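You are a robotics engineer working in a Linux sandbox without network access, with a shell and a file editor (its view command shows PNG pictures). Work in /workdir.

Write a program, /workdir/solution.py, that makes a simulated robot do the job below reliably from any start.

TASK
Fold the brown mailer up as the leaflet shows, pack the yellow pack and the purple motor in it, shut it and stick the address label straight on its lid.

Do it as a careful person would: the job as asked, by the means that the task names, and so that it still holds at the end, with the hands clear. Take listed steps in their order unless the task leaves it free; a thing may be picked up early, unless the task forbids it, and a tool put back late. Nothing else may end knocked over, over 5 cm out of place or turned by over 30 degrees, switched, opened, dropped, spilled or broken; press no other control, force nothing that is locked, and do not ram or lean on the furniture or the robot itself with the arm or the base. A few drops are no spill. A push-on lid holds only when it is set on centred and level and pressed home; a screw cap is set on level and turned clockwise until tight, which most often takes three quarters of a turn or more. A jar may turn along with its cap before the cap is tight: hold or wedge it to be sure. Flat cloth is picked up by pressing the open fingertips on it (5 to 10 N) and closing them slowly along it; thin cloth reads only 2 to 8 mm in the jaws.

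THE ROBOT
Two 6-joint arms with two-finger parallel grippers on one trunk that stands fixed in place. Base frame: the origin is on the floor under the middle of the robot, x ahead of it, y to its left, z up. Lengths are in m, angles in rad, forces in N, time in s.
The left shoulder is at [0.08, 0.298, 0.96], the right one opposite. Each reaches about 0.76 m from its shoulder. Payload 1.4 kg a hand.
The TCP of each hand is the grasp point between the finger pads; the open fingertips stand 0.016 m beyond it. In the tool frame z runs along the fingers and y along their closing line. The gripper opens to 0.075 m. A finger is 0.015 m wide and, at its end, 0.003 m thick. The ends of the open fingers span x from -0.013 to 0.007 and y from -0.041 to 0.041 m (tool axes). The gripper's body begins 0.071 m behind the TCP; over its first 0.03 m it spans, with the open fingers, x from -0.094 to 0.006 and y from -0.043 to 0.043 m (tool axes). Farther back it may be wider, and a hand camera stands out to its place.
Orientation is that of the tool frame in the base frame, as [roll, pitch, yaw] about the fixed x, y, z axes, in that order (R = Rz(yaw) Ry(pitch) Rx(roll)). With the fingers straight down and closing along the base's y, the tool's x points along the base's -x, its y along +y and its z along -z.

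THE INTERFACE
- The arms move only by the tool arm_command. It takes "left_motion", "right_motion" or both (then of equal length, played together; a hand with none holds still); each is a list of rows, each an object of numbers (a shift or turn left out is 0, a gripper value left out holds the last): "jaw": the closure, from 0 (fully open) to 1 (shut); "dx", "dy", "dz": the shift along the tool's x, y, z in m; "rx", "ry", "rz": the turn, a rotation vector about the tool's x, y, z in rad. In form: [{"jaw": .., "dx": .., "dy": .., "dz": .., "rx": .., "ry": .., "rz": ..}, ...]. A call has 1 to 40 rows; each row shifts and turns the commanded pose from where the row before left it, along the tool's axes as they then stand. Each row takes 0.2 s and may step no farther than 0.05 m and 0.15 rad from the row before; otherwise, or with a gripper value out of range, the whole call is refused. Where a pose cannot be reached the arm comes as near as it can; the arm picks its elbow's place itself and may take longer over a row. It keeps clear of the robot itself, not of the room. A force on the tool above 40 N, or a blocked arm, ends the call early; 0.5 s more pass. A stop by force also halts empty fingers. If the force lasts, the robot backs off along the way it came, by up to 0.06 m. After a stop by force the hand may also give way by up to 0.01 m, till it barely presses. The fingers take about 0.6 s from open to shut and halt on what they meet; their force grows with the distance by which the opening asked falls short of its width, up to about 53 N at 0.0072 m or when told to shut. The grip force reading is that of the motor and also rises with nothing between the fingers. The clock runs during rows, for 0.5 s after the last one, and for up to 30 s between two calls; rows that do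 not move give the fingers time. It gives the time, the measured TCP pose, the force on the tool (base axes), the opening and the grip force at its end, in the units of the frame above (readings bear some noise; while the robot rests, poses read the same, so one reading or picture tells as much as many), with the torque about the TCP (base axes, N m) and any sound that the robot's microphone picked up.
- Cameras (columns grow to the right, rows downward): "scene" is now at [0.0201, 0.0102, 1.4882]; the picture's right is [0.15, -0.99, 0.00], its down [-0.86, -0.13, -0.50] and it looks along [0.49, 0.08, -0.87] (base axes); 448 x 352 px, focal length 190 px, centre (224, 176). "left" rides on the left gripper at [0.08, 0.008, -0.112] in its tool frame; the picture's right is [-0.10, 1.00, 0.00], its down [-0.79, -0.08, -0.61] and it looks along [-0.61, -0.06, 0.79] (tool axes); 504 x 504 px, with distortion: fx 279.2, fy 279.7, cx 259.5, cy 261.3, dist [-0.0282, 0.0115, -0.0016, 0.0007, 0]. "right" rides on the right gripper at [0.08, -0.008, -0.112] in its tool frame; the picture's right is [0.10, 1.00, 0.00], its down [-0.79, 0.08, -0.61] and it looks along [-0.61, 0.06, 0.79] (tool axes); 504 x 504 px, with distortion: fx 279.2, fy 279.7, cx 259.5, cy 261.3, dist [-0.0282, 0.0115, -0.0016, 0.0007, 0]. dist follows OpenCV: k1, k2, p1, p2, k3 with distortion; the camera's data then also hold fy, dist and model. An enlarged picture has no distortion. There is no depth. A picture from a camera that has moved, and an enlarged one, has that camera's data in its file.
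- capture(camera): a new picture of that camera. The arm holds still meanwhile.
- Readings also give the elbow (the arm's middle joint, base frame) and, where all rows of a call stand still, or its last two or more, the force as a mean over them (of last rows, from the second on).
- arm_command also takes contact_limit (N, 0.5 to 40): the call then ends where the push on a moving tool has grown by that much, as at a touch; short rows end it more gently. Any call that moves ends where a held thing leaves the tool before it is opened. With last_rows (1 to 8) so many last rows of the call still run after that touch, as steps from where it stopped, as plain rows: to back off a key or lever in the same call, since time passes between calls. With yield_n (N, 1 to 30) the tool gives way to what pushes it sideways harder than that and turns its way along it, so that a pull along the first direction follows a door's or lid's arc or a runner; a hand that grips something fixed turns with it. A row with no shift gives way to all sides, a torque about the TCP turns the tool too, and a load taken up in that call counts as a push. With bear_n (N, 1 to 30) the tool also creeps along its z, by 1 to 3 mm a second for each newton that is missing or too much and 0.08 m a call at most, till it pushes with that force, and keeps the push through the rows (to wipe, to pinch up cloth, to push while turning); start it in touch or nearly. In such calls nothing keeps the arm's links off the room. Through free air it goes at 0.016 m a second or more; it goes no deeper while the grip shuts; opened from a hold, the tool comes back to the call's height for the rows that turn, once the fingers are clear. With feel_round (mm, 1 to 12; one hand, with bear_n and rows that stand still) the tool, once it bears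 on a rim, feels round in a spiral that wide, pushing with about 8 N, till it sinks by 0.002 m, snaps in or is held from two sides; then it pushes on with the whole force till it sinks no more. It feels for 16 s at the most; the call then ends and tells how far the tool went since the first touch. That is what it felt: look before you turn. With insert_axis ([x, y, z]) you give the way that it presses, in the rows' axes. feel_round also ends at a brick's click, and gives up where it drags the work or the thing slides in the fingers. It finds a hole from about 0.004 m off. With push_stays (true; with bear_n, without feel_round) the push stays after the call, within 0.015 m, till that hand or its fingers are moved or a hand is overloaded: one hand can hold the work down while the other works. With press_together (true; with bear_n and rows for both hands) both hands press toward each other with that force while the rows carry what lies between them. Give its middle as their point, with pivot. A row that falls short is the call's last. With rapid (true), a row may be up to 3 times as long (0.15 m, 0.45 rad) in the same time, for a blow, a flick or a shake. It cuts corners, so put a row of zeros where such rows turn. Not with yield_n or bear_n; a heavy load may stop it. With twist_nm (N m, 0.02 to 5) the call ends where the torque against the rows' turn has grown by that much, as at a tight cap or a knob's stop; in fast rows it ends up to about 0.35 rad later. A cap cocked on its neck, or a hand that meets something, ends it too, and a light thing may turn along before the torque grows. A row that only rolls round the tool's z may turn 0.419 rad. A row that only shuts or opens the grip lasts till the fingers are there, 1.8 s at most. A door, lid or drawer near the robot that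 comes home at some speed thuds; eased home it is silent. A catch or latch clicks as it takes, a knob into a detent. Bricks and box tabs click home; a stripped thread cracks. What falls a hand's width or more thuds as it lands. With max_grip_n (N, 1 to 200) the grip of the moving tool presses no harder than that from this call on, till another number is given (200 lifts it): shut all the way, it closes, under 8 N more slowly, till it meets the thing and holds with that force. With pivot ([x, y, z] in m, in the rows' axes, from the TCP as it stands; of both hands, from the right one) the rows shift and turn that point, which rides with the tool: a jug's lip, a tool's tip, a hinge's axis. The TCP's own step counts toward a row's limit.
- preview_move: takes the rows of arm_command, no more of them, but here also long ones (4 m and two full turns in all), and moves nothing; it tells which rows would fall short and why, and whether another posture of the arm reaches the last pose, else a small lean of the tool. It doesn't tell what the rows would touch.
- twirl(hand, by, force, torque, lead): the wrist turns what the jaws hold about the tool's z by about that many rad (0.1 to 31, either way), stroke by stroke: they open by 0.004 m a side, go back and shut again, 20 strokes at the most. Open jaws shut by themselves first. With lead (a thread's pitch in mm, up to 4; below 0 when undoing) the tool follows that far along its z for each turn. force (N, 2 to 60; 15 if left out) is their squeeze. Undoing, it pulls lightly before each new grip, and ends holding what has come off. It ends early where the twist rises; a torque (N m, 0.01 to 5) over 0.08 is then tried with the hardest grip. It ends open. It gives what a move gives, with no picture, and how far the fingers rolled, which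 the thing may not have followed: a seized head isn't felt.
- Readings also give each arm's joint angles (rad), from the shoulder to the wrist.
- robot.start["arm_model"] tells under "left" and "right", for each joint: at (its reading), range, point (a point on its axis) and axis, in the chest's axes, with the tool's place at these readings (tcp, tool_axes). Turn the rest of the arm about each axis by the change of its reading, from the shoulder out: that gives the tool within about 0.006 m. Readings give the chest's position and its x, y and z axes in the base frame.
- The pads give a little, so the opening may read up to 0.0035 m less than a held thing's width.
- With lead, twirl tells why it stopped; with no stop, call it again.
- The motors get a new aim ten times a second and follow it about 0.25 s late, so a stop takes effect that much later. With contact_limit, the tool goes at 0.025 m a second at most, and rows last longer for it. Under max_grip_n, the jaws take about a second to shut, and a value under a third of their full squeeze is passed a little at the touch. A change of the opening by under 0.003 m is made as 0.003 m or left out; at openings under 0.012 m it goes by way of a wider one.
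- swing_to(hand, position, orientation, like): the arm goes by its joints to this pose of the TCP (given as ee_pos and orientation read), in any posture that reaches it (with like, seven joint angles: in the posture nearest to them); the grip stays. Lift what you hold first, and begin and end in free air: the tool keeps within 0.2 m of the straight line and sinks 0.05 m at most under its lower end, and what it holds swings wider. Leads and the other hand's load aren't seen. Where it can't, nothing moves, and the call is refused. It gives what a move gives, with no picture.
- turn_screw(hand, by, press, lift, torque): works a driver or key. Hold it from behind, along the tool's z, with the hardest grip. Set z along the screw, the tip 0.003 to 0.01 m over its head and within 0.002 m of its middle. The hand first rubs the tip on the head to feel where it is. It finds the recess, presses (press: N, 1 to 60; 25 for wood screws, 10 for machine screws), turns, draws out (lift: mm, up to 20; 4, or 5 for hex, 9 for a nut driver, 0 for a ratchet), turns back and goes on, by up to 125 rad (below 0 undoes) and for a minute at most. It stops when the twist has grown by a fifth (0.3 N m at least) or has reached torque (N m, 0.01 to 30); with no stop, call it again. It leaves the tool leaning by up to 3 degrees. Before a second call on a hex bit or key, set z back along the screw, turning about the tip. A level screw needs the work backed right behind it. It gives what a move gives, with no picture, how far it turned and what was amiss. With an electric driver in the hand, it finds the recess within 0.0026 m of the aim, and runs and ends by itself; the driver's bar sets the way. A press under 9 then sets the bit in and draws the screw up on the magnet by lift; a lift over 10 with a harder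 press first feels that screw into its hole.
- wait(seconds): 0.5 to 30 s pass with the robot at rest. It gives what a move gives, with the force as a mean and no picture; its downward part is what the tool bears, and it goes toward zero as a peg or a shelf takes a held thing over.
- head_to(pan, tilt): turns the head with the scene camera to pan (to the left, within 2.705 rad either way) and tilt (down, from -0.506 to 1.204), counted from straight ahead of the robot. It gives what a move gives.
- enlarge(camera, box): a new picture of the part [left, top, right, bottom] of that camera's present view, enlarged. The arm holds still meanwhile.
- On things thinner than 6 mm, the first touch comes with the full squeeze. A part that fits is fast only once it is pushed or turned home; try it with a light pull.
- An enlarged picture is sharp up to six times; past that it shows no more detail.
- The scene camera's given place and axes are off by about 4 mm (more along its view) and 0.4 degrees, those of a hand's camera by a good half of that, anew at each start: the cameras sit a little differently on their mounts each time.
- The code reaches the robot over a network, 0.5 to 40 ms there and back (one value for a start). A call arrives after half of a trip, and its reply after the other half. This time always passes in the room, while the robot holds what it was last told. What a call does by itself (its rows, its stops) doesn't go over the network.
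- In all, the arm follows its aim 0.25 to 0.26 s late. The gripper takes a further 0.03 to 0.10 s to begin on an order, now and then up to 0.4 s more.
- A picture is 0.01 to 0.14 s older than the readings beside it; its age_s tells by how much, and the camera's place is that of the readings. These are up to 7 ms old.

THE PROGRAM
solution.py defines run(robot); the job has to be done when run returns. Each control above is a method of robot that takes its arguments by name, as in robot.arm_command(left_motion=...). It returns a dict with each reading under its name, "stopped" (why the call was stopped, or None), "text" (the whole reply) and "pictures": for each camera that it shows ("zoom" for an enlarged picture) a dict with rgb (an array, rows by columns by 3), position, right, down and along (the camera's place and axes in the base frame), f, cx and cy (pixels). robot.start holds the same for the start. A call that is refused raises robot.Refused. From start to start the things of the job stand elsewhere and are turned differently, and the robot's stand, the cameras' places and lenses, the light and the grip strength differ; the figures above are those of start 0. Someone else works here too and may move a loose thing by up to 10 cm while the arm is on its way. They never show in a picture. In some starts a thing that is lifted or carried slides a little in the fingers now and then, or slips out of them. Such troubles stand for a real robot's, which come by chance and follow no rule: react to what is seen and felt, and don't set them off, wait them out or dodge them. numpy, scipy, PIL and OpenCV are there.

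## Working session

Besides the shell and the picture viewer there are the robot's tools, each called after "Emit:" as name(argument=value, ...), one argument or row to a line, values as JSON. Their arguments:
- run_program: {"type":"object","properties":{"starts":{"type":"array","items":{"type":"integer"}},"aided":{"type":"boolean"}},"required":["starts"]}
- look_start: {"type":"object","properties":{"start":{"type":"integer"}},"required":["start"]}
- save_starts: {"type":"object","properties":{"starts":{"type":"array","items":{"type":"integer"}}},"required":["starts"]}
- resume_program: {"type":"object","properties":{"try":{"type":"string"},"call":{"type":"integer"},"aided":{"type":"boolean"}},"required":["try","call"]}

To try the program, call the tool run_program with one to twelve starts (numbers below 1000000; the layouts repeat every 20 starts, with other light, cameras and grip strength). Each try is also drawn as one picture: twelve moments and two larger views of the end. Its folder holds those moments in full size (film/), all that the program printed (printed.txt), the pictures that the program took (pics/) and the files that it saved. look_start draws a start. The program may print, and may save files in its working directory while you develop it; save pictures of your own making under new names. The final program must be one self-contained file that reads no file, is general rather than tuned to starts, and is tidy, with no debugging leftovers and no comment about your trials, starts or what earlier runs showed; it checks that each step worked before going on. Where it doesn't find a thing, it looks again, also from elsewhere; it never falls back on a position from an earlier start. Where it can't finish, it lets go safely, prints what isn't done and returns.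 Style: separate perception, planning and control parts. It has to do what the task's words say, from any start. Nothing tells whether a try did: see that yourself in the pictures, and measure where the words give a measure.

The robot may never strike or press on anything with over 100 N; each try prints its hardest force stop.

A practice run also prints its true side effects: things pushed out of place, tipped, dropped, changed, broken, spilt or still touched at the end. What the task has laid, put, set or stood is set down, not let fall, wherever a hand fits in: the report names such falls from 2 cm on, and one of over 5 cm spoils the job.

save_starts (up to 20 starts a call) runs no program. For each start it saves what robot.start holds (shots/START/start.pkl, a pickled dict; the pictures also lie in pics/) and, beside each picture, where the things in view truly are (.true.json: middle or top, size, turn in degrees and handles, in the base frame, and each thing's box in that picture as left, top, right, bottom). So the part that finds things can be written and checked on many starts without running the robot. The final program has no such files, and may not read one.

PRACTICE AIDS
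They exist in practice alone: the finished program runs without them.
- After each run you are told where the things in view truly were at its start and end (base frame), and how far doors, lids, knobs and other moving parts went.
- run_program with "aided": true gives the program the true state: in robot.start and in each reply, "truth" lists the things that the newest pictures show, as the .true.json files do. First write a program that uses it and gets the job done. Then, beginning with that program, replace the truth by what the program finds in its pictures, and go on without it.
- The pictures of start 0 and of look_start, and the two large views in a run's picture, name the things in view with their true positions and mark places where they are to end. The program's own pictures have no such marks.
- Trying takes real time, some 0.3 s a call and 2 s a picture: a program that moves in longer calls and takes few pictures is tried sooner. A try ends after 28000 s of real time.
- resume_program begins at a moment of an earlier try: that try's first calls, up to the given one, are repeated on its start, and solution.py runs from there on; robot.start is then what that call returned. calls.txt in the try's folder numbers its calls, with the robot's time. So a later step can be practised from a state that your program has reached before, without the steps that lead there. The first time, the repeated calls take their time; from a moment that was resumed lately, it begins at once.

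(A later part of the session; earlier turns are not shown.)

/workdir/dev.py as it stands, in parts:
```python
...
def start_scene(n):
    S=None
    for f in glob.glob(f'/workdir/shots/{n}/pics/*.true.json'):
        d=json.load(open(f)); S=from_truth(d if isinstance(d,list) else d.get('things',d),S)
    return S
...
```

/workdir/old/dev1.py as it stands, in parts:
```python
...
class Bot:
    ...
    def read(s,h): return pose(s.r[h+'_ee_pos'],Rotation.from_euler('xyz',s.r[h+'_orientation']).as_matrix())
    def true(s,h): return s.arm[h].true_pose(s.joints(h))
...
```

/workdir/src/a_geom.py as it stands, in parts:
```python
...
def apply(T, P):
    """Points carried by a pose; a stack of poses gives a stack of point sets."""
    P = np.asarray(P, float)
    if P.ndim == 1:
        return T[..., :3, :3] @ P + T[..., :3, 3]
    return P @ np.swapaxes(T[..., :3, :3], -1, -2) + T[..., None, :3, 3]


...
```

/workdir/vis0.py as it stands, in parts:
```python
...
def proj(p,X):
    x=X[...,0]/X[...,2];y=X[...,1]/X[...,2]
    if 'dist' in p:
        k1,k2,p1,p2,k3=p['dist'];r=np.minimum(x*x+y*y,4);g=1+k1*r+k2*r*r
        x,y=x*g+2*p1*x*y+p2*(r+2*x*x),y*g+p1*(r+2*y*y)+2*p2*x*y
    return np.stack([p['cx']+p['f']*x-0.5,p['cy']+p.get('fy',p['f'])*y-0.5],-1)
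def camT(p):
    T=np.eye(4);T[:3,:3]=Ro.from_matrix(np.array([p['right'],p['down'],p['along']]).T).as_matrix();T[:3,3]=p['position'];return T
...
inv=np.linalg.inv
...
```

```bash
cd /workdir && cat dev.py solution.py vis0.py t5.py dry.py
```

```text
import pickle,time,os,glob,json
for f in sorted(glob.glob('/workdir/src/[a-z]_*.py')): exec(compile(open(f).read(),f,'exec'))
np.set_printoptions(precision=4,suppress=True,linewidth=200)
deg=np.degrees
def cached_arms(n):
    st=pickle.load(open(f'/workdir/shots/{n}/start.pkl','rb')); A={h:Arm(st,h) for h in HANDS}
    if os.path.exists(f'/workdir/cal{n}.pkl'):
        cal=pickle.load(open(f'/workdir/cal{n}.pkl','rb'))
        for h in HANDS: A[h].set_errors(cal[h])
    return st,A
def from_truth(truth,S=None):
    S=Scene(np.eye(4),{},{},0.7505) if S is None else S.but()
    for t in truth or []:
        nm=t['name']
        if nm=='brown mailer': S.box=pose([t['centre'][0],t['centre'][1],0.7505],rot(Z*rad(t['yaw']))); S.tilt=t['tilt']; S.z=t['centre'][2]; S.box=pose(t['centre'],S.box[:3,:3]@rot(-X*rad(t['tilt']))) if t['tilt']>3 else S.box
        elif nm in('yellow pack','purple motor'): S.blocks[nm.split()[1]]=(pose(t['centre'],rot(Z*rad(t['yaw']))),np.array(t['size']))
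        elif nm=='address label' and 'feeder' not in S.blocks: S.blocks['feeder']=(pose([t['centre'][0]+0.031,t['centre'][1],0.787]),np.array([0.142,0.12,0.076]))
        elif 'now' in t and nm.startswith('brown mailer'):
            w=nm.split()[2:]; sd={'left':'L','right':'R'}.get(w[0],''); n=' '.join(w[1:] if sd else w)
            S.angles[{'front wall':'front','back wall':'back','tuck flap':'tuck','outer wall':'outer','wall top':'top','inner wall':'inner','lid wing':'wing'}.get(n,n).replace(' ','_')+sd]=t['now']
    T={t['name'][13:]:t for t in truth or [] if 'pivot' in t and t['name'].startswith('brown mailer')}; B=inv(S.box)
    def axis_angle(part):
        for sd,sg in (('left',1),('right',-1)):
            if sd+' '+part in T: a=sg*B[:3,:3]@T[sd+' '+part]['axis']; return a
    a=axis_angle('back ear')
    if 'back wall' not in T and a is not None: S.angles['back']=deg(np.arctan2(a[2],a[1]))
    a=axis_angle('front ear')
    if 'front wall' not in T and a is not None: S.angles['front']=deg(np.arctan2(-a[2],a[1]))
    a=axis_angle('lid wing')
    if 'lid' not in T and a is not None: S.angles['lid']=(deg(np.arctan2(a[2],a[1]))-S.angles['back']+90)%360-90
    for sd,sg in (('left',-1),('right',1)):
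        tag=sd[0].upper()
        if sd+' outer wall' not in T and sd+' wall top' in T: p=apply(B,T[sd+' wall top']['pivot']); S.angles['outer'+tag]=deg(np.arctan2(p[2],sg*p[0]-0.083))
    S.seen=set(T)
    return S
def start_scene(n):
    S=None
    for f in glob.glob(f'/workdir/shots/{n}/pics/*.true.json'):
        d=json.load(open(f)); S=from_truth(d if isinstance(d,list) else d.get('things',d),S)
    return S
def fmt(d): return ' '.join('%s=%.3g'%kv for kv in d.items())
class Bot(Hands):
    def __init__(s,robot,n):
        st,A=cached_arms(n); s.cam=st['pictures']['scene']; s.n=0; s.id=n; s.S=start_scene(n); s.keep={}
        Hands.__init__(s,robot,A)
        if robot.start['t']>0:
            f=[f for f in sorted(glob.glob('/workdir/runs/*/mark_%d_*.pkl'%n))+([os.environ['MARK']] if 'MARK' in os.environ else []) if abs(float(f.split('_')[-1][:-4])-robot.start['t'])<0.6][-1]; print(f,robot.start['t']); s.commanded,s.bias,s.keep,w,s.n,s.reading,S=pickle.load(open(f,'rb')); s.way={h:Way(*w[h]) for h in w}; s.S=Scene(*S)
    def call(s,c,**a):
        r=Hands.call(s,c,**a); s.n+=1; s.last=r; s.S=from_truth(r.get('truth'),s.S)
        odd=[l for l in r['text'].split('\n') if l and not l.startswith(('t:','left_','right_','chest','head','truth','left joints allow','right joints allow'))]
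        if odd and c in('arm_command','wait'): print('TEXT',c,str(odd)[:250])
        if re.search('click|thud|sound',r['text']): print('SOUND',c,[l for l in r['text'].split('\n') if re.search('click|thud|sound',l)])
        return r
    def _play(s,aims,*a,**k):
        q0={h:s.joints(h) for h in aims}
        try: Hands._play(s,aims,*a,**k)
        finally:
            with open('track.pkl','ab') as f: pickle.dump({h:(q0[h],np.array([q for q,o in aims[h]]),s.joints(h),s.way[h].force) for h in aims},f)
    def mark(s,tag=''):
        print('MARK',tag,s.n,'t=%.0f'%s.reading['t']); pickle.dump((s.commanded,s.bias,s.keep,{h:(w.T,w.opening,w.point,w.force) for h,w in s.way.items()},s.n,{k:v for k,v in s.reading.items() if k!='pictures'},(s.S.box,s.S.angles,s.S.blocks,s.S.floor)),open('mark_%d_%.2f.pkl'%(s.id,s.reading['t']),'wb'))
    def sh(s,h):
        R=rot(Z*yaw_of(s.S.box)); return '%s err%s F%s'%(h[0],np.round(1000*s.miss(h)@R).astype(int).tolist(),np.round(s.reading[h+'_wrist_force']@R).astype(int).tolist())
    def st(s,tag='',only=None,hands=()):
        if 'DRY' in os.environ: return
        A=s.S.angles; B=s.S.box
        print(tag,' '.join(getattr(s,'fm','%s=%.0f')%(k.replace('front_ear','fe').replace('back_ear','be'),A[k]) for k in sorted(A) if (any(o==k or (o[-1]=='*' and o[:-1] in k) for o in only.split()) if only else abs(A[k])>1.5)),'| %.0f %.0f %.1f t%s'%(B[0,3]*1000,B[1,3]*1000,deg(yaw_of(B)),getattr(s.S,'tilt','')),*[s.sh(h) for h in hands])
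    def zoom(s,P=None,half=0.25):
        P=s.S.box[:3,3]+[0.03,0,0.03] if P is None else P
        p=s.cam; d=np.array(P)-p['position']; z=d@p['along']
        u,v=p['cx']+p['f']*d@p['right']/z,p['cy']+p['f']*d@p['down']/z; w=p['f']*half/z
        p=s.call('enlarge',camera='scene',box=[int(u-w),int(v-w*.785),int(u+w),int(v+w*.785)])['pictures']['zoom']
        pickle.dump((p,{h:s.joints(h) for h in HANDS},{h:s.opening(h) for h in HANDS},s.last.get('truth')),open('z_%03d.pkl'%s.n,'wb'))
        return p
    def cap(s,c):
        p=s.call('capture',camera=c)['pictures'][c]
        pickle.dump((p,{h:s.joints(h) for h in HANDS},{h:s.opening(h) for h in HANDS},s.last.get('truth')),open('c_%03d_%s.pkl'%(s.n,c),'wb'))
        return p
class DevJob(Job):
    def __init__(s,robot,n):
        b=Bot(robot,n); s.b=b; s.hands=b; s.arms=b.arms; s.scene=b.S; s.attempt=0; s.clicked=set()
    def look(s,*a,**k):
        s.clear_view(); s.b.zoom()
        if 'DRY' not in os.environ: s.scene=s.b.S
        else: s.b.S=s.scene
        s.b.st('look t=%.0f'%s.b.reading['t']); return s.scene
    def note(s,tag,only=None): s.b.st('%s o%.0f/%.0f'%(tag,1e3*s.b.opening('left'),1e3*s.b.opening('right')),only or s.watch,HANDS)
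    watch=None
    def plan(s,*a,**k):
        t=time.time()
        try: r=Job.plan(s,*a,**k)
        except Trouble:
            print('NO PLAN',a[0],s.best[0],fmt(s.best[1]),s.room); s.why(a[1],*s.best); raise
        print('plan',a[0],s.best[0],fmt(s.best[1]),'room %.0f cost %.0f %.1fs'%(1000*s.room,1000*s.cost,time.time()-t)); s.why(a[1],*s.best)
        if s.slow:
            for st in r.stages:
                if st.weighed and st.step and st.pause is None: st.pause=0
        return r
    slow=False
    def attempt_step(s,f,*a,tries=3,**k):
        for n in range(tries):
            try: f(*a,**k); return s.look()
            except Trouble as e:
                print('TROUBLE',e); s.attempt+=1; s.back_off(); s.look()
        raise Trouble('gave up')
    def back_off(s):
        H=s.hands; W={h:Way(H.pose(h),H.opening(h)+0.025 if H.opening(h)>0.0015 else 0) for h in HANDS}
        H.follow([(W,0.02)]); H.follow([({h:w.backed(0.04) for h,w in W.items() if w.T[2,3]<0.9},0.02)] if any(w.T[2,3]<0.9 for w in W.values()) else [(W,0.02)])
    def why(s,stages_of,hand,values):
        if 'WHY' not in os.environ: return
        for k,st in enumerate(stages_of(hand,**{k:np.array([v]) for k,v in values.items()}).stages):
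            if not st.weighed: continue
            o=[];L={}
            for h,w in st.ways.items():
                a=s.arms[h]; q=np.broadcast_to(a.solve(inv(a.foot)@w.T)-a.offset,(1,6)); qc=q+a.lead(q,w.force,w.point); l=Limb(a,q,w.opening); L[h]=(l,Limb(a,qc,w.opening,False))
                pan={n:l.room_to_points(apply(st.scene.panel(n),P))[0]+0.012*(n in st.touched[h]) for n,P in PANEL_POINTS.items() if apply(st.scene.panel(n),P)[:,2].max()>0.755}
                pan.update({n:l.room_to_points(block_points(*b))[0] for n,b in st.scene.blocks.items() if n not in st.touched[h]}); n=min(pan,key=pan.get)
                o.append('%s sl%.2f/%.2f all%.0f fl%.0f tr%.0f %s%.0f'%(h[0],a.slack(q)[0],a.slack(qc)[0],1e3*st.scene.room(l,st.touched[h])[0],1e3*l.room_to_floor(0.7505)[0],1e3*min(x.room_to_trunk()[0] for x in L[h]),n,1e3*pan[n])+(' q%s'%qc[0].round(1) if min(a.slack(q)[0],a.slack(qc)[0])<0.2 else ''))
            print('   ',k,' | '.join(o),*(['arms %.0f/%.0f'%tuple(1e3*x.room_to_limb(y)[0] for x,y in zip(*L.values()))] if len(L)==2 else []))
if 'DRY' in os.environ: Bot.miss=lambda s,h: np.zeros(3); Job.gripped=lambda *a: None
_route=route
def route(*a,**k):
    t=time.time(); r=_route(*a,**k)
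    if time.time()-t>1 or r is None: print('route',a[0].hand,r and len(r),'%.1fs'%(time.time()-t))
    return r
exec(open('/workdir/dev.py').read())
def run(robot):
    j=DevJob(robot,3)
    note=j.note; j.note=lambda *a: None
    for t in 'LL':
        if j.scene.angles['wing'+t]<85: j.attempt_step(j.fold_wing,t,tries=1); j.b.mark(); j.attempt+=1
    j.watch='back front lid tuck wing*'; j.note=note; j.b.fm='%s=%.1f'
    if j.scene.angles['lid']<60: j.attempt_step(j.shut_lid,tries=1); j.b.mark()
    j.scene=j.scene.but(lid=90,tuck=90)
    F=j.scene.blocks['feeder'][0][:3,3]; j.label=pose([F[0]-0.031,F[1],0.824],rot(-Z*np.pi/2))
    lab=lambda:[t for t in j.b.last.get('truth',[]) if 'address' in t['name']]
    def snap(tag):
        if tag>9: j.b.cap('right')
        note(tag,'lid'); print([(t['centre'],t['yaw'],t['tilt'],t['foot_top_z']) for t in lab()])
    j.note=snap; j.b.zoom(F+0.15*Y,0.3)
    j.attempt_step(j.stick_label,tries=1); j.b.mark()
    j.label=pose(lab()[0]['centre'][:2]+[0.817],rot(Z*rad(lab()[0]['yaw']))) if lab() else j.scene.box@LABEL_SEAT
    j.note=lambda tag: snap(0) if tag%5==2 else None
    j.attempt_step(j.smooth_label,tries=1); j.b.mark(); j.b.wait(20); j.b.zoom(None,0.12); snap(0)
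import numpy as np, cv2
from scipy.spatial.transform import Rotation as Ro
from scipy.ndimage import map_coordinates
HALF=[[(0.010,-0.1165),(0.080,-0.1165)],[(0.083,-0.1135),(0.103,-0.1135),(0.1272,-0.099),(0.1272,-0.058)],[(0.130,-0.053),(0.148,-0.053)],[(0.150,-0.049),(0.2182,-0.0455),(0.2182,-0.012)],[(0.2182,0.012),(0.2182,0.0455),(0.150,0.049)],[(0.148,0.053),(0.130,0.053)],[(0.1272,0.058),(0.1272,0.099),(0.103,0.1135)],[(0.128,0.162),(0.128,0.19),(0.0728,0.209)],[(0.068,0.218),(0.067,0.255)],[(0.05,0.275),(0,0.275)]]
def samples(step=0.004):
    P=[];N=[]
    for ch in HALF:
        for a,b in zip(ch[:-1],ch[1:]):
            a=np.array(a);b=np.array(b);L=np.linalg.norm(b-a);n=max(1,int(L/step)); t=(b-a)/L
            for k in range(n):
                p=a+(b-a)*(k+.5)/n
                for s in(1,-1): P.append([s*p[0],p[1],0.0015]);N.append([s*t[1],-t[0],0])
    return np.array(P),np.array(N)
SP,SN=samples()
def proj(p,X):
    x=X[...,0]/X[...,2];y=X[...,1]/X[...,2]
    if 'dist' in p:
        k1,k2,p1,p2,k3=p['dist'];r=np.minimum(x*x+y*y,4);g=1+k1*r+k2*r*r
        x,y=x*g+2*p1*x*y+p2*(r+2*x*x),y*g+p1*(r+2*y*y)+2*p2*x*y
    return np.stack([p['cx']+p['f']*x-0.5,p['cy']+p.get('fy',p['f'])*y-0.5],-1)
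def camT(p):
    T=np.eye(4);T[:3,:3]=Ro.from_matrix(np.array([p['right'],p['down'],p['along']]).T).as_matrix();T[:3,3]=p['position'];return T
def expT(x):
    T=np.eye(4);T[:3,:3]=Ro.from_rotvec(x[3:]).as_matrix();T[:3,3]=x[:3];return T
def logT(T): return np.r_[T[:3,3],Ro.from_matrix(T[:3,:3]).as_rotvec()]
def app(T,P): return P@T[:3,:3].T+T[:3,3]
inv=np.linalg.inv
def boxT(c,yaw): return expT(np.r_[c[0],c[1],0.7505,0,0,np.radians(yaw)])
def fit_flat(p,B,draw=None):
    """B: blank pose in world. returns the corrected camera pose in world"""
    C0=camT(p); im=cv2.GaussianBlur(p['rgb'].astype('f4'),(0,0),0.6)
    rg=(im[...,0]-im[...,1])/(im[...,0]+im[...,1]+10); h,w=rg.shape
    x=np.zeros(6); sig=np.r_[[0.02]*3,[0.08]*3]
    f=lambda x,P: proj(p,app(inv(C0@expT(x))@B,P))
    for L in (36,24,14,8,5,3,3):
        uv=f(x,SP); t=f(x,SP+np.cross([0,0,1],SN)*1e-3)-uv; n=np.c_[t[:,1],-t[:,0]]; n/=np.linalg.norm(n,axis=1)[:,None]
        n*=np.sign(((f(x,SP+SN*1e-3)-uv)*n).sum(1))[:,None]
        s=np.arange(-L-6,L+6.1,0.5); Q=uv[:,None]+n[:,None]*s[:,None]
        red=map_coordinates(im[...,0],[Q[...,1],Q[...,0]],order=1,cval=np.nan); col=map_coordinates(rg,[Q[...,1],Q[...,0]],order=1,cval=np.nan)
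        g=np.nan_to_num(red[:,11:-13]-red[:,13:-11]); ok=(col[:,6:-18]>0.035)&(col[:,24:]<-0.05)
        g=g*ok; sc=g*np.exp(-(s[12:-12]/L)**2); k=np.clip(sc.argmax(1),1,g.shape[1]-2); i=np.arange(len(k))
        a,b,c=g[i,k-1],g[i,k],g[i,k+1]; d=s[12:-12][k]+0.5*np.clip(0.5*(a-c)/(a-2*b+c-1e-6),-1,1)
        m=(b>8)&(app(inv(C0@expT(x))@B,SP)[:,2]>0.03); tgt=uv+n*d[:,None]
        for it in range(4):
            u=f(x,SP[m]); r=((tgt[m]-u)*n[m]).sum(1)
            J=np.stack([((f(x+e*1e-5,SP[m])-u)*n[m]).sum(1)/1e-5 for e in np.eye(6)],1)
            W=1/(1+(r/(L/4))**2)/(L/3)**2
            x=x+np.linalg.solve(J.T@(J*W[:,None])+np.diag(1/sig**2),J.T@(W*r)-x/sig**2)
    if draw is not None:
        o=p['rgb'][...,::-1].copy()
        for q,mm in zip(f(x,SP),m):
            if abs(q).max()<2000: cv2.circle(o,tuple(np.int32(q*16)),12,(255,0,255) if mm else (255,255,0),-1,cv2.LINE_AA,4)
        draw.append(o)
    R=np.full(len(SP),np.nan);R[m]=r
    return C0@expT(x),R
exec(open('dev.py').read())
import vis0
for n in [3,9]:
    start,truth,data=pickle.load(open(f'runs/012_start{n}/cal.pkl','rb'))
    m=truth['brown mailer']; B=vis0.boxT(m['centre'],m['yaw']); cal={}
    for h in HANDS:
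        A=Arm(start,h); D=[]
        for d in data:
            if d['h']!=h: continue
            C,r=vis0.fit_flat(d['pic'],B)
            if np.isfinite(r).sum()<110 or np.nanmedian(abs(r))>0.3: continue
            q=np.array(d['joint angles'])[JOINTS]; E=pose(d['ee_pos'],Rotation.from_euler('xyz',d['orientation']).as_matrix())
            q=A.solve(E,q,q-1,q+1)[0]
            D.append((q,C@inv(vis0.camT(d['pic']))@E))
        def res(x):
            A.set_errors(x); out=[]
            for q,Et in D:
                P=A.true_pose(q)@A.mount; out+=[(P-Et)[:3,3]*1000,np.degrees(rotvec(P[:3,:3]@Et[:3,:3].T))*3]
            return np.r_[np.concatenate(out),x/np.r_[0.01,0.02,0.02,0.06,0.06,0.06,[0.01]*3,[0.01]*3,[0.003]*3,[0.004]*3]]
        s=least_squares(res,np.zeros(18),x_scale=0.01,loss='soft_l1'); cal[h]=s.x
        print(n,h,np.sqrt((s.fun[:-18].reshape(-1,6)**2).mean(0)).round(2),np.degrees(s.x[:6]).round(2),(s.x[6:9]*1000).round(1),np.degrees(s.x[9:12]).round(2),(s.x[12:15]*1000).round(1))
    pickle.dump(cal,open(f'cal{n}.pkl','wb'))
"""kinematic dry run of solution.py: python3 dry.py START [run_dir call_mark_file]"""
import sys,os
exec(open('/workdir/dev.py').read())
class Mock:
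    class Refused(Exception): pass
    def __init__(s,n,mark=None):
        s.start=pickle.load(open(f'/workdir/shots/{n}/start.pkl','rb')); s.A={h:Arm(s.start,h) for h in HANDS}
        if mark: m=pickle.load(open(mark,'rb')); s.start=dict(m[5],pictures=s.start['pictures']); s.T=dict(m[0])
        else: s.T={h:pose(s.start[h+'_ee_pos'],Rotation.from_euler('xyz',s.start[h+'_orientation']).as_matrix()) for h in HANDS}
        s.r={k:v for k,v in s.start.items() if k not in('truth','pictures')}; s.r.update(text='',stopped=None)
    def arm_command(s,left_motion=None,right_motion=None,**o):
        ms={h:m for h,m in (('left',left_motion),('right',right_motion)) if m}; s.r=dict(s.r)
        n=len(next(iter(ms.values()))); assert 1<=n<=40 and all(len(m)==n for m in ms.values())
        for k in range(n):
            for h,m in ms.items():
                x=np.array([m[k].get(c,0) for c in ('dx','dy','dz','rx','ry','rz')],float); s.T[h]=s.T[h]@twist(x)
                if 'jaw' in m[k]: s.r[h+'_opening']=0.075*(1-m[k]['jaw'])
            L={h:Limb(s.A[h],s.A[h].solve(s.T[h])[None],s.r[h+'_opening']) for h in HANDS}
            g=min(L['left'].room_to_limb(L['right'])[0],*[l.room_to_trunk()[0] for l in L.values()])
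            if g<0: print('GUARD? %.0f mm at t=%.1f'%(g*1000,s.r['t']))
        for h in ms:
            s.r[h+'_ee_pos']=s.T[h][:3,3].tolist(); s.r[h+'_orientation']=Rotation.from_matrix(s.T[h][:3,:3]).as_euler('xyz').tolist(); s.r[h+'_joint angles']=np.insert(s.A[h].solve(s.T[h]),2,0).tolist()
        s.r['t']+=0.2*n+0.5; return s.r
    def preview_move(s,**k): return dict(text="")
    def wait(s,seconds): return s.r
    def enlarge(s,**k): return dict(s.r,pictures={'zoom':s.start['pictures']['scene']})
    def capture(s,camera): return dict(s.r,pictures={camera:s.start['pictures'][camera]})
import runpy
m=Mock(int(sys.argv[1]),os.path.abspath(sys.argv[2]) if len(sys.argv)>2 else None); os.environ.update({'MARK':os.path.abspath(sys.argv[2])} if len(sys.argv)>2 else {}); os.makedirs('/tmp/dry',exist_ok=True); os.chdir('/tmp/dry'); os.environ['DRY']='1'
runpy.run_path('/workdir/solution.py')['run'](m); print('dry ok t=%.0f'%m.r['t'])
```

```bash
cd /workdir && ls shots/3 shots/3/pics && cat shots/3/pics/000_scene.json 2>/dev/null | head -40; python3 - <<'E'
import pickle,glob
st=pickle.load(open('shots/3/start.pkl','rb'))
print(st.keys())
for k,p in st['pictures'].items(): print(k,{a:(b if a!='rgb' else b.shape) for a,b in p.items()})
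Z=sorted(glob.glob('runs/*/z_*.pkl')); print(len(Z)); print([z[5:] for z in Z])
print(sorted(glob.glob('runs/*/c_*.pkl'))[:100])
for n in range(20):
    st=pickle.load(open(f'shots/{n}/start.pkl','rb')); p=st['pictures']['scene']
    print(n,st['head pan, tilt'],p['position'],round(p['f']),st['chest position'])
E
cat mont.py; cat top.py
```

```text
shots/3:
pics
start.pkl

shots/3/pics:
000_left.json
000_left.png
000_left.true.json
000_right.json
000_right.png
000_right.true.json
000_scene.json
000_scene.png
000_scene.true.json
{"position": [0.0235, -0.0019, 1.491], "right": [-0.0277, -0.9996, 0.0], "down": [-0.8474, 0.0234, -0.5304], "along": [0.5302, -0.0147, -0.8477], "f": 174.2, "cx": 224.0, "cy": 176.0, "age_s": 0.106}dict_keys(['stopped', 'text', 't', 'left_ee_pos', 'left_orientation', 'left_wrist_force', 'left_moment', 'left_opening', 'left_grip_force', 'left_joint angles', 'left_elbow', 'right_ee_pos', 'right_orientation', 'right_wrist_force', 'right_moment', 'right_opening', 'right_grip_force', 'right_joint angles', 'right_elbow', 'chest position', 'chest axes', 'head pan, tilt', 'pictures', 'arm_model'])
scene {'position': array([ 0.0235, -0.0019,  1.491 ]), 'right': array([-0.0277, -0.9996,  0.    ]), 'down': array([-0.8474,  0.0234, -0.5304]), 'along': array([ 0.5302, -0.0147, -0.8477]), 'f': 174.2, 'cx': 224.0, 'cy': 176.0, 'age_s': 0.106, 'rgb': (352, 448, 3)}
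right {'position': array([ 0.2239, -0.1485,  1.1062]), 'right': array([-0.0985,  0.9951,  0.0036]), 'down': array([0.7885, 0.0759, 0.6103]), 'along': array([ 0.6071,  0.0629, -0.7921]), 'f': 279.2, 'cx': 259.5, 'cy': 261.3, 'fy': 279.7, 'dist': array([-0.0282,  0.0115, -0.0016,  0.0007,  0.    ]), 'model': 'radial', 'age_s': 0.116, 'rgb': (504, 504, 3)}
left {'position': array([0.2534, 0.2187, 1.0778]), 'right': array([ 0.0966,  0.9953, -0.007 ]), 'down': array([ 0.7869, -0.072 ,  0.6128]), 'along': array([ 0.6095, -0.0647, -0.7901]), 'f': 279.2, 'cx': 259.5, 'cy': 261.3, 'fy': 279.7, 'dist': array([-0.0282,  0.0115, -0.0016,  0.0007,  0.    ]), 'model': 'radial', 'age_s': 0.122, 'rgb': (504, 504, 3)}
149
['023_start3/z_002.pkl', '023_start3/z_018.pkl', '025_start3/z_002.pkl', '025_start3/z_019.pkl', '025_start3/z_028.pkl', '026_start3/z_002.pkl', '028_start3/z_005.pkl', '029_start3/z_020.pkl', '035_start3/z_002.pkl', '035_start3/z_010.pkl', '036_start3/z_002.pkl', '036_start3/z_011.pkl', '037_start3/z_002.pkl', '037_start3/z_064.pkl', '037_start3/z_119.pkl', '038_start3/z_002.pkl', '038_start3/z_014.pkl', '039_start3/z_002.pkl', '040_start3/z_002.pkl', '040_start3/z_014.pkl', '041_start3/z_002.pkl', '041_start3/z_014.pkl', '042_start3/z_002.pkl', '043_start3/z_002.pkl', '043_start3/z_019.pkl', '043_start3/z_040.pkl', '045_start3/z_002.pkl', '045_start3/z_016.pkl', '045_start3/z_019.pkl', '046_start3/z_002.pkl', '046_start3/z_022.pkl', '046_start3/z_034.pkl', '046_start3/z_041.pkl', '047_start3/z_002.pkl', '047_start3/z_010.pkl', '047_start3/z_025.pkl', '047_start3/z_032.pkl', '047_start3/z_043.pkl', '047_start3/z_057.pkl', '047_start3/z_071.pkl', '048_start3/z_039.pkl', '048_start3/z_049.pkl', '048_start3/z_059.pkl', '048_start3/z_072.pkl', '048_start3/z_085.pkl', '048_start3/z_098.pkl',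 '049_start3/z_071.pkl', '050_start3/z_082.pkl', '050_start3/z_083.pkl', '051_start3/z_073.pkl', '051_start3/z_098.pkl', '051_start3/z_099.pkl', '052_start3/z_085.pkl', '052_start3/z_086.pkl', '053_start3/z_067.pkl', '053_start3/z_077.pkl', '053_start3/z_087.pkl', '053_start3/z_097.pkl', '053_start3/z_116.pkl', '054_start3/z_067.pkl', '054_start3/z_077.pkl', '054_start3/z_087.pkl', '054_start3/z_097.pkl', '054_start3/z_124.pkl', '055_start3/z_124.pkl', '055_start3/z_125.pkl', '055_start3/z_133.pkl', '055_start3/z_136.pkl', '056_start3/z_105.pkl', '057_start3/z_129.pkl', '058_start3/z_139.pkl', '059_start3/z_008.pkl', '059_start3/z_023.pkl', '059_start3/z_030.pkl', '059_start3/z_037.pkl', '059_start3/z_047.pkl', '059_start3/z_057.pkl', '059_start3/z_067.pkl', '059_start3/z_077.pkl', '059_start3/z_087.pkl', '059_start3/z_119.pkl', '060_start3/z_047.pkl', '060_start3/z_064.pkl', '060_start3/z_081.pkl', '060_start3/z_091.pkl', '060_start3/z_101.pkl', '060_start3/z_111.pkl', '060_start3/z_140.pkl', '062_start3/z_057.pkl', '062_start3/z_075.pkl', '062_start3/z_093.pkl', '062_start3/z_103.pkl', '062_start3/z_113.pkl', '062_start3/z_123.pkl', '062_start3/z_153.pkl', '063_start3/z_164.pkl', '063_start3/z_172.pkl', '063_start3/z_191.pkl', '063_start3/z_202.pkl', '064_start3/z_206.pkl', '065_start3/z_219.pkl', '066_start3/z_149.pkl', '066_start3/z_157.pkl', '066_start3/z_184.pkl', '066_start3/z_192.pkl', '066_start3/z_204.pkl', '066_start3/z_216.pkl', '066_start3/z_234.pkl', '066_start3/z_252.pkl', '066_start3/z_266.pkl', '066_start3/z_281.pkl', '067_start3/z_283.pkl', '067_start3/z_284.pkl', '067_start3/z_291.pkl', '068_start3/z_149.pkl', '068_start3/z_156.pkl', '068_start3/z_164.pkl', '068_start3/z_194.pkl', '068_start3/z_201.pkl', '068_start3/z_209.pkl', '069_start3/z_221.pkl',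 '069_start3/z_233.pkl', '069_start3/z_243.pkl', '069_start3/z_253.pkl', '069_start3/z_262.pkl', '069_start3/z_279.pkl', '070_start3/z_222.pkl', '070_start3/z_235.pkl', '070_start3/z_245.pkl', '070_start3/z_255.pkl', '070_start3/z_264.pkl', '070_start3/z_281.pkl', '070_start3/z_285.pkl', '070_start3/z_288.pkl', '070_start3/z_291.pkl', '070_start3/z_294.pkl', '070_start3/z_297.pkl', '070_start3/z_300.pkl', '070_start3/z_302.pkl', '070_start3/z_304.pkl', '070_start3/z_307.pkl', '070_start3/z_309.pkl', '070_start3/z_312.pkl', '071_start3/z_274.pkl', '071_start3/z_281.pkl', '071_start3/z_282.pkl', '071_start3/z_306.pkl', '071_start3/z_325.pkl', '071_start3/z_327.pkl']
['runs/031_start3/c_026_left.pkl', 'runs/058_start3/c_125_left.pkl', 'runs/058_start3/c_126_right.pkl', 'runs/067_start3/c_286_right.pkl', 'runs/067_start3/c_288_right.pkl', 'runs/070_start3/c_289_right.pkl', 'runs/070_start3/c_292_right.pkl', 'runs/070_start3/c_295_right.pkl', 'runs/070_start3/c_298_right.pkl', 'runs/070_start3/c_305_right.pkl', 'runs/070_start3/c_310_right.pkl', 'runs/070_start3/c_313_right.pkl', 'runs/071_start3/c_296_right.pkl', 'runs/071_start3/c_298_right.pkl', 'runs/071_start3/c_300_right.pkl', 'runs/071_start3/c_302_right.pkl', 'runs/071_start3/c_304_right.pkl']
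0 [0.154, 1.052] [0.0201 0.0102 1.4882] 190 [-0.0, -0.0001, 0.9601]
1 [-0.087, 1.045] [ 0.0211 -0.0059  1.4886] 217 [-0.0, -0.0001, 0.9599]
2 [0.169, 0.99] [0.024  0.012  1.4924] 177 [0.0001, -0.0001, 0.96]
3 [-0.028, 1.012] [ 0.0235 -0.0019  1.491 ] 174 [-0.0001, 0.0001, 0.96]
4 [0.291, 1.04] [0.0189 0.0195 1.489 ] 200 [0.0001, 0.0, 0.9599]
5 [0.014, 0.986] [2.5200e-02 1.1000e-03 1.4927e+00] 168 [0.0, 0.0001, 0.96]
6 [-0.056, 1.187] [ 0.0112 -0.0032  1.4797] 195 [-0.0, -0.0001, 0.96]
7 [0.042, 0.983] [0.0253 0.003  1.4929] 197 [0.0001, 0.0, 0.9601]
8 [0.075, 1.037] [0.0217 0.0051 1.4892] 198 [0.0, -0.0, 0.9602]
9 [0.227, 1.037] [0.0202 0.0153 1.4891] 231 [-0.0, -0.0, 0.96]
10 [0.098, 1.042] [0.0212 0.0066 1.4888] 212 [0.0001, 0.0, 0.96]
11 [-0.014, 0.997] [ 2.450e-02 -1.000e-03  1.492e+00] 175 [-0.0, 0.0001, 0.96]
12 [0.206, 0.88] [0.0298 0.0158 1.5006] 167 [0.0001, 0.0002, 0.9601]
13 [0.234, 1.044] [0.0196 0.0157 1.4886] 177 [0.0002, 0.0001, 0.9599]
14 [-0.01, 1.018] [ 2.3300e-02 -7.0000e-04  1.4904e+00] 168 [0.0001, -0.0, 0.96]
15 [0.115, 1.054] [0.0204 0.0076 1.4881] 170 [-0.0, -0.0, 0.9601]
16 [0.307, 0.965] [0.0231 0.0219 1.4941] 217 [-0.0001, -0.0001, 0.96]
17 [0.017, 0.949] [2.7500e-02 1.2000e-03 1.4954e+00] 187 [0.0001, 0.0001, 0.9602]
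18 [-0.127, 1.009] [ 0.0232 -0.0088  1.491 ] 205 [-0.0002, 0.0001, 0.9599]
19 [-0.099, 1.103] [ 0.0172 -0.0064  1.4849] 191 [-0.0001, -0.0003, 0.9599]
import sys,glob,os
from PIL import Image,ImageDraw
def last(): return sorted(glob.glob('runs/*'))[-1]
def mont(fs,cols=3,w=640,out='v/a.png'):
    ims=[Image.open(f) for f in fs]
    h=int(w*max(i.size[1]/i.size[0] for i in ims))
    W=Image.new('RGB',(w*min(cols,len(fs)),h*((len(fs)+cols-1)//cols)))
    for j,(f,im) in enumerate(zip(fs,ims)):
        im=im.convert('RGB').resize((w,int(w*im.size[1]/im.size[0])),Image.LANCZOS)
        ImageDraw.Draw(im).text((3,3),os.path.basename(f),fill=(255,0,0))
        W.paste(im,((j%cols)*w,(j//cols)*h))
    W.save(out)
if __name__=='__main__':
    pat=sys.argv[1]; 
    fs=[]
    for p in pat.split(','):
        fs+=sorted(glob.glob(p if p.startswith(('runs','v/','shots')) else last()+'/'+p))
    cols=int(sys.argv[2]) if len(sys.argv)>2 else 3; w=int(sys.argv[3]) if len(sys.argv)>3 else 560
    if len(sys.argv)>4: fs=eval('fs[%s]'%sys.argv[4])
    print(len(fs)); mont(fs,cols,w)
exec(open('/workdir/dev.py').read())
def draw(S,board=None,extra=None,title=''):
    im=np.full((330,480,3),255,np.uint8); k=400
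    px=lambda P: np.c_[240-k*P[:,1],330-k*(P[:,0]-0.03)].astype(np.int32)
    if board is not None: cv2.fillPoly(im,[px(board[:2]+np.array([[-.21,-.43],[-.21,.43],[.21,.43],[.21,-.43]]))],(190,220,190))
    for n,o in OUTLINES.items():
        P=px(apply(S.panel(n),np.c_[o,0*o[:,0]])); cv2.fillPoly(im,[P],(120,160,200) if n!='front' else (60,60,220)); cv2.polylines(im,[P],True,(0,0,0))
    for n,(T,s) in S.blocks.items(): cv2.polylines(im,[px(apply(T,np.array([[-1,-1,0],[-1,1,0],[1,1,0],[1,-1,0]])*s/2))],True,(200,0,0),2)
    for y in(-.3,.3): cv2.circle(im,tuple(px(np.array([[.06,y]]))[0].tolist()),10,(0,0,0),-1)
    cv2.line(im,(0,int(330-k*.14)),(480,int(330-k*.14)),(128,128,128)); cv2.putText(im,title,(5,25),0,0.8,(0,0,0),2)
    return im
def board_of(n):
    for f in glob.glob(f'/workdir/shots/{n}/pics/*.true.json'):
        d=json.load(open(f))
        for t in (d if isinstance(d,list) else d.get('things',d)):
            if t['name']=='parcel board': return np.array(t['centre'])
if __name__=='__main__':
    ims=[]
    for n in range(20):
        S=start_scene(n); b=board_of(n)
        if b is None: f=S.blocks['feeder'][0][:3,3]; b=np.array([f[0]-0.031+0.072,f[1]+0.315,0])
        ims.append(cv2.resize(draw(S,b,title=str(n)),None,fx=.7,fy=.7,interpolation=cv2.INTER_AREA))
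    cv2.imwrite('v/a.png',np.vstack([np.hstack(ims[i:i+4]) for i in range(0,20,4)]))
```

```bash
cd /workdir && cat > zm.py <<'E'
import sys,pickle,cv2,numpy as np
def tile(ims,cols,out='v/a.png'):
    ims=list(ims)
    while len(ims)%cols: ims.append(np.zeros_like(ims[0]))
    cv2.imwrite(out,np.vstack([np.hstack(ims[i:i+cols]) for i in range(0,len(ims),cols)]))
if __name__=='__main__':
    ims=[]
    for a in sys.argv[1:]:
        r,k=a.split('/'); import glob
        p=pickle.load(open(glob.glob(f'runs/{r}*/z_{k}.pkl')[0],'rb'))[0]; im=p['rgb'][...,::-1].copy(); cv2.putText(im,a,(4,14),0,.5,(0,0,255)); ims.append(im)
    tile(ims,3)
E
python3 zm.py 047/002 059_start3/023 059_start3/030 060/047 062/057 062/113 068/156 068/209 070/235 071/274 071/281 071/325
```

```text
(no output)
```

View /workdir/v/a.png

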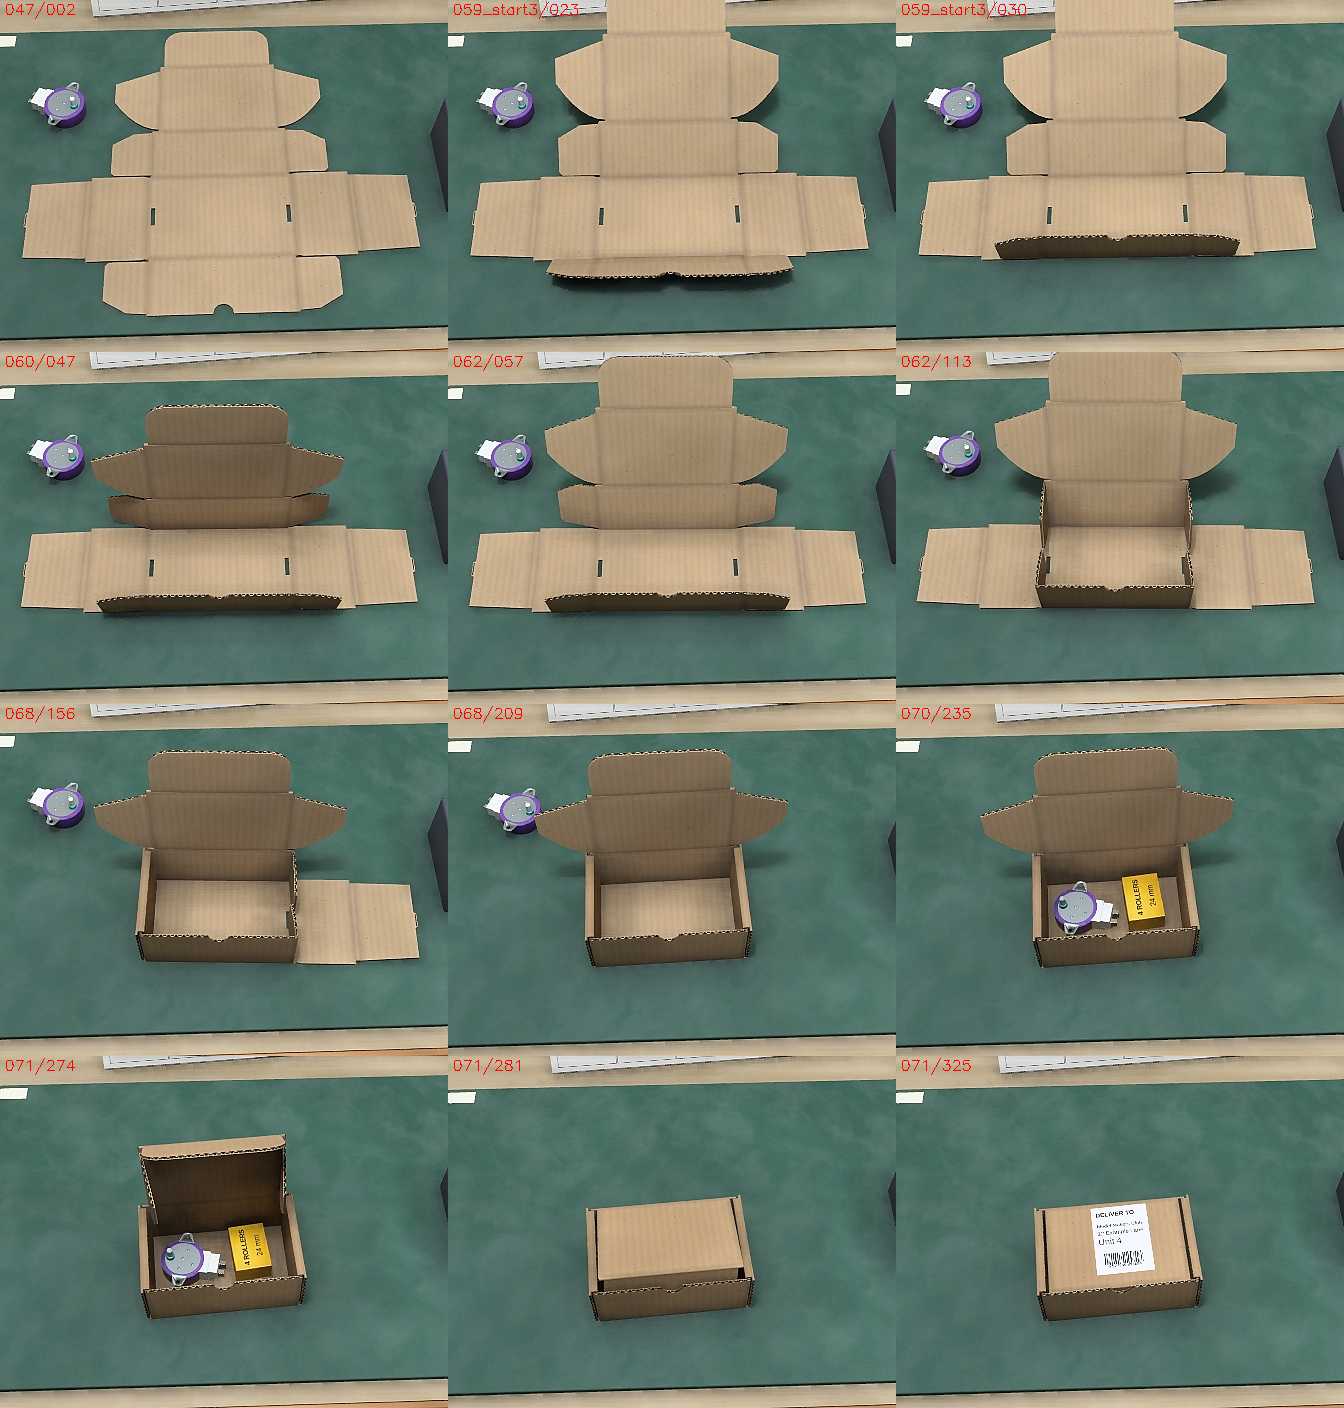

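```bash
cd /workdir && cat > /tmp/c.py <<'E'
exec(open('/workdir/dev.py').read())
import vis0
for n in range(20):
    st=pickle.load(open(f'shots/{n}/start.pkl','rb')); o=[]
    for c in ('scene','left','right'):
        p=st['pictures'][c]; im=cv2.GaussianBlur(p['rgb'].astype('f4'),(0,0),0.7); S=start_scene(n)
        def px(P):
            uv=vis0.proj(p,apply(inv(vis0.camT(p)),P)); h,w=im.shape[:2]; ok=(uv>0).all(1)&(uv<[w-1,h-1]).all(1); return im[np.int32(uv[ok,1]+.5),np.int32(uv[ok,0]+.5)]
        card=px(apply(S.box,np.vstack(list(PANEL_POINTS.values()))*0.9)); card=card[card[:,0]>card[:,2]*1.15]
        g=np.stack(np.meshgrid(np.arange(.3,.65,.01),np.arange(-.3,.45,.01),[.749]),-1).reshape(-1,3); gr=px(g); gr=gr[gr[:,1]>gr[:,0]*1.2]
        o.append('%s %s'%(np.median(card,0).astype(int) if len(card)>20 else '-',np.median(gr,0).astype(int)))
    print(n,' | '.join(o))
d=json.load(open('shots/3/pics/000_scene.true.json')); 
for t in (d if isinstance(d,list) else d['things']):
    if not t['name'].startswith('brown mailer '): print(t)
E
python3 /tmp/c.py; grep -l "cal.pkl" runs/012_start3/* 2>/dev/null; ls runs/012_start3 | head; python3 - <<'E'
import pickle,numpy as np
np.set_printoptions(precision=2,suppress=True)
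start,truth,data=pickle.load(open('/workdir/runs/012_start3/cal.pkl','rb'))
for d in data: print(d['h'],np.array(d['joint angles']),np.array(d['ee_pos']))
E
```

```text
0 [223 190 145] [71 96 82] | [186 163 125] [57 81 69] | [203 180 139] [62 90 77]
1 [203 174 139] [ 74 105  93] | [227 197 153] [ 81 116 100] | [223 185 142] [ 84 115  98]
2 [224 197 148] [ 80 112  94] | [193 161 117] [ 72 102  82] | [197 166 122] [ 72 102  84]
3 [186 163 132] [55 78 71] | [200 176 141] [65 97 86] | [198 168 126] [63 90 74]
4 [223 190 150] [69 96 84] | [214 195 155] [ 70 110  97] | [190 168 130] [61 95 80]
5 [211 183 139] [ 74 104  89] | [196 176 139] [ 71 106  93] | [204 174 132] [ 69 100  84]
6 [226 197 156] [ 87 124 109] | [232 206 167] [ 86 126 114] | [222 196 152] [ 81 122 104]
7 [216 186 140] [ 76 104  88] | [204 171 129] [ 74 106  88] | [212 175 130] [ 73 104  85]
8 [244 222 173] [ 78 113  97] | [189 167 131] [63 95 81] | [214 189 146] [ 67 100  85]
9 [151 122  88] [60 79 65] | [190 169 129] [ 73 109  93] | [166 143 106] [63 89 75]
10 [208 180 139] [66 91 80] | [214 188 146] [ 71 106  90] | [214 179 135] [64 87 73]
11 [182 161 124] [63 90 78] | [232 204 159] [ 77 113  98] | [219 192 151] [ 77 111  98]
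12 [171 144 107] [54 74 62] | [180 156 117] [63 95 79] | [189 155 115] [61 84 68]
13 [193 173 137] [ 70 103  91] | [198 174 135] [ 71 103  89] | [218 188 146] [ 77 113  97]
14 [177 153 114] [63 90 75] | [182 155 113] [67 95 78] | [180 163 124] [66 97 84]
15 [190 170 136] [64 91 80] | [205 188 157] [ 74 116 106] | [194 170 135] [66 97 85]
16 [217 182 132] [72 98 78] | [207 177 128] [67 98 79] | [213 179 128] [ 74 106  83]
17 [244 206 158] [ 88 116  99] | [191 157 116] [ 74 101  85] | [212 175 131] [ 78 108  89]
18 [182 155 121] [61 86 76] | [177 162 128] [63 98 88] | [119 102  75] [39 59 49]
19 [178 158 124] [66 94 84] | [184 160 125] [ 74 109  96] | [229 201 162] [ 92 135 120]
{'name': 'brown mailer', 'centre': [0.415, -0.01, 0.75], 'size': [0.166, 0.103, 0.003], 'yaw': -90.0, 'tilt': 0, 'foot_top_z': [0.749, 0.752], 'box': [204, 179, 240, 199]}
{'name': 'yellow pack', 'centre': [0.58, 0.354, 0.762], 'size': [0.056, 0.04, 0.026], 'yaw': -41.0, 'tilt': 0, 'foot_top_z': [0.749, 0.775]}
{'name': 'purple motor', 'centre': [0.569, 0.187, 0.767], 'size': [0.072, 0.066, 0.036], 'yaw': 68.0, 'tilt': 0, 'foot_top_z': [0.749, 0.785], 'box': [177, 157, 190, 168]}
{'name': 'address label', 'centre': [0.418, -0.325, 0.824], 'size': [0.06, 0.08, 0.0], 'yaw': -90.0, 'tilt': 0, 'foot_top_z': [0.823, 0.825], 'box': [285, 171, 301, 187]}
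runs/012_start3/solution.py
calls.txt
film.png
printed.txt
solution.pyTraceback (most recent call last):
  File "<stdin>", line 3, in <module>
FileNotFoundError: [Errno 2] No such file or directory: '/workdir/runs/012_start3/cal.pkl'
```

```bash
cd /workdir && cat runs/012_start3/solution.py; python3 - <<'E'
import pickle,numpy as np
np.set_printoptions(precision=2,suppress=True,linewidth=200)
for n in (3,9):
    c=pickle.load(open(f'/workdir/cal{n}.pkl','rb'))
    for h,x in c.items(): print(n,h,np.degrees(x[:6]),x[6:9]*1e3,np.degrees(x[9:12]),x[12:15]*1e3,np.degrees(x[15:]))
E
cat /tmp/t.py; du -sh runs; df -h /workdir | tail -1; nproc; free -g
```

```text
exec(open('/workdir/devlib.py').read())
def run(robot):
    b=Bot(robot); rng=np.random.default_rng(1)
    m=b.truth['brown mailer']; c=np.array(m['centre']); data=[]
    park={'left':[0.2,0.55,0.95],'right':[0.2,-0.5,0.95]}
    b.swing('right',park['right'],DOWN)
    for h in H:
        K=Kin(robot.start,h); n=0
        cand=[]
        while len(cand)<26:
            yaw=rng.uniform(-2.6,2.6); t=rng.uniform(0,1.0); az=rng.uniform(-np.pi,np.pi)
            R=rv([t*np.cos(az),t*np.sin(az),0])@rv([0,0,yaw])@DOWN
            p=c+np.r_[rng.uniform(-0.1,0.12),rng.uniform(-0.15,0.15),rng.uniform(0.07,0.16)]
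            cam=p+R@[0.08,0,-0.112]; al=R@[-0.45,0,0.89]
            if al[2]>-0.5 or cam[2]<0.87: continue
            hit=cam-al*(cam[2]-0.75)/al[2]
            if np.linalg.norm(hit-c-[0.03,0,0])>0.09: continue
            q,e=K.ik(p,R)
            if e>1e-4 or (q<K.rng[:,0]+0.12).any() or (q>K.rng[:,1]-0.12).any(): continue
            cand.append((q,p,R))
        q=K.at
        while cand:
            k=np.argmin([np.linalg.norm(a[0]-q) for a in cand]); q,p,R=cand.pop(k)
            try: b.swing(h,p,R)
            except robot.Refused as e: continue
            b.note(robot.arm_command(**{h+'_motion':[{}]}))
            r=b.r; pic=b.cap(h)
            data.append(dict(h=h,pic=pic,cmd=(p,R),qc=q,**{k:r[h+'_'+k] for k in ['ee_pos','orientation','joint angles','wrist_force','moment']}))
        b.swing(h,park[h],DOWN)
    pickle.dump((robot.start,b.truth,data),open('cal.pkl','wb'))
3 left [ 0.04  0.02  0.04  2.44 -0.46  1.54] [12.54  2.51 -1.39] [ 0.41 -0.85 -0.04] [-2.96 -1.7   0.47] [-0.1  -0.15  0.  ]
3 right [0.07 0.01 0.05 1.6  0.19 0.4 ] [ 9.19 -1.6  -2.31] [-0.3  -0.8   0.07] [ 0.86  0.37 -2.45] [ 0.03 -0.05  0.  ]
9 left [-0.06 -0.58  0.02 -4.24  0.84  0.05] [-17.46  -0.71   1.12] [-0.28 -0.37  0.06] [-2.01  0.5   1.74] [ 0.03 -0.05 -0.  ]
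9 right [ 0.04  0.29 -0.07 -5.14 -0.85  4.99] [-15.06  -5.22   3.73] [-0.61 -0.8   0.04] [ 4.5  -1.21 -2.99] [0.09 0.04 0.02]
exec(open('/workdir/dev.py').read())
os.environ['WHY']='1'
class P(DevJob):
    def __init__(s,n,S):
        s.arms=cached_arms(n)[1]; s.scene=S; s.attempt=0
    def perform(s,script): s.scene=script.stages[-1].scene
S=start_scene(3); 
def at(x,y,yaw,**a): return S.but(pose([x,y,0.7505],rot(Z*rad(yaw))),**a)
ears=dict(front_earL=88,front_earR=88,back_earL=85,back_earR=85)
185M	runs
/dev/vda        252G  1.7G   80G   3% /
2
               total        used        free      shared  buff/cache   available
Mem:               3           0           3           0           0           3
Swap:              0           0           0
```

```bash
cd /workdir && python3 top.py
```

```text
(no output)
```

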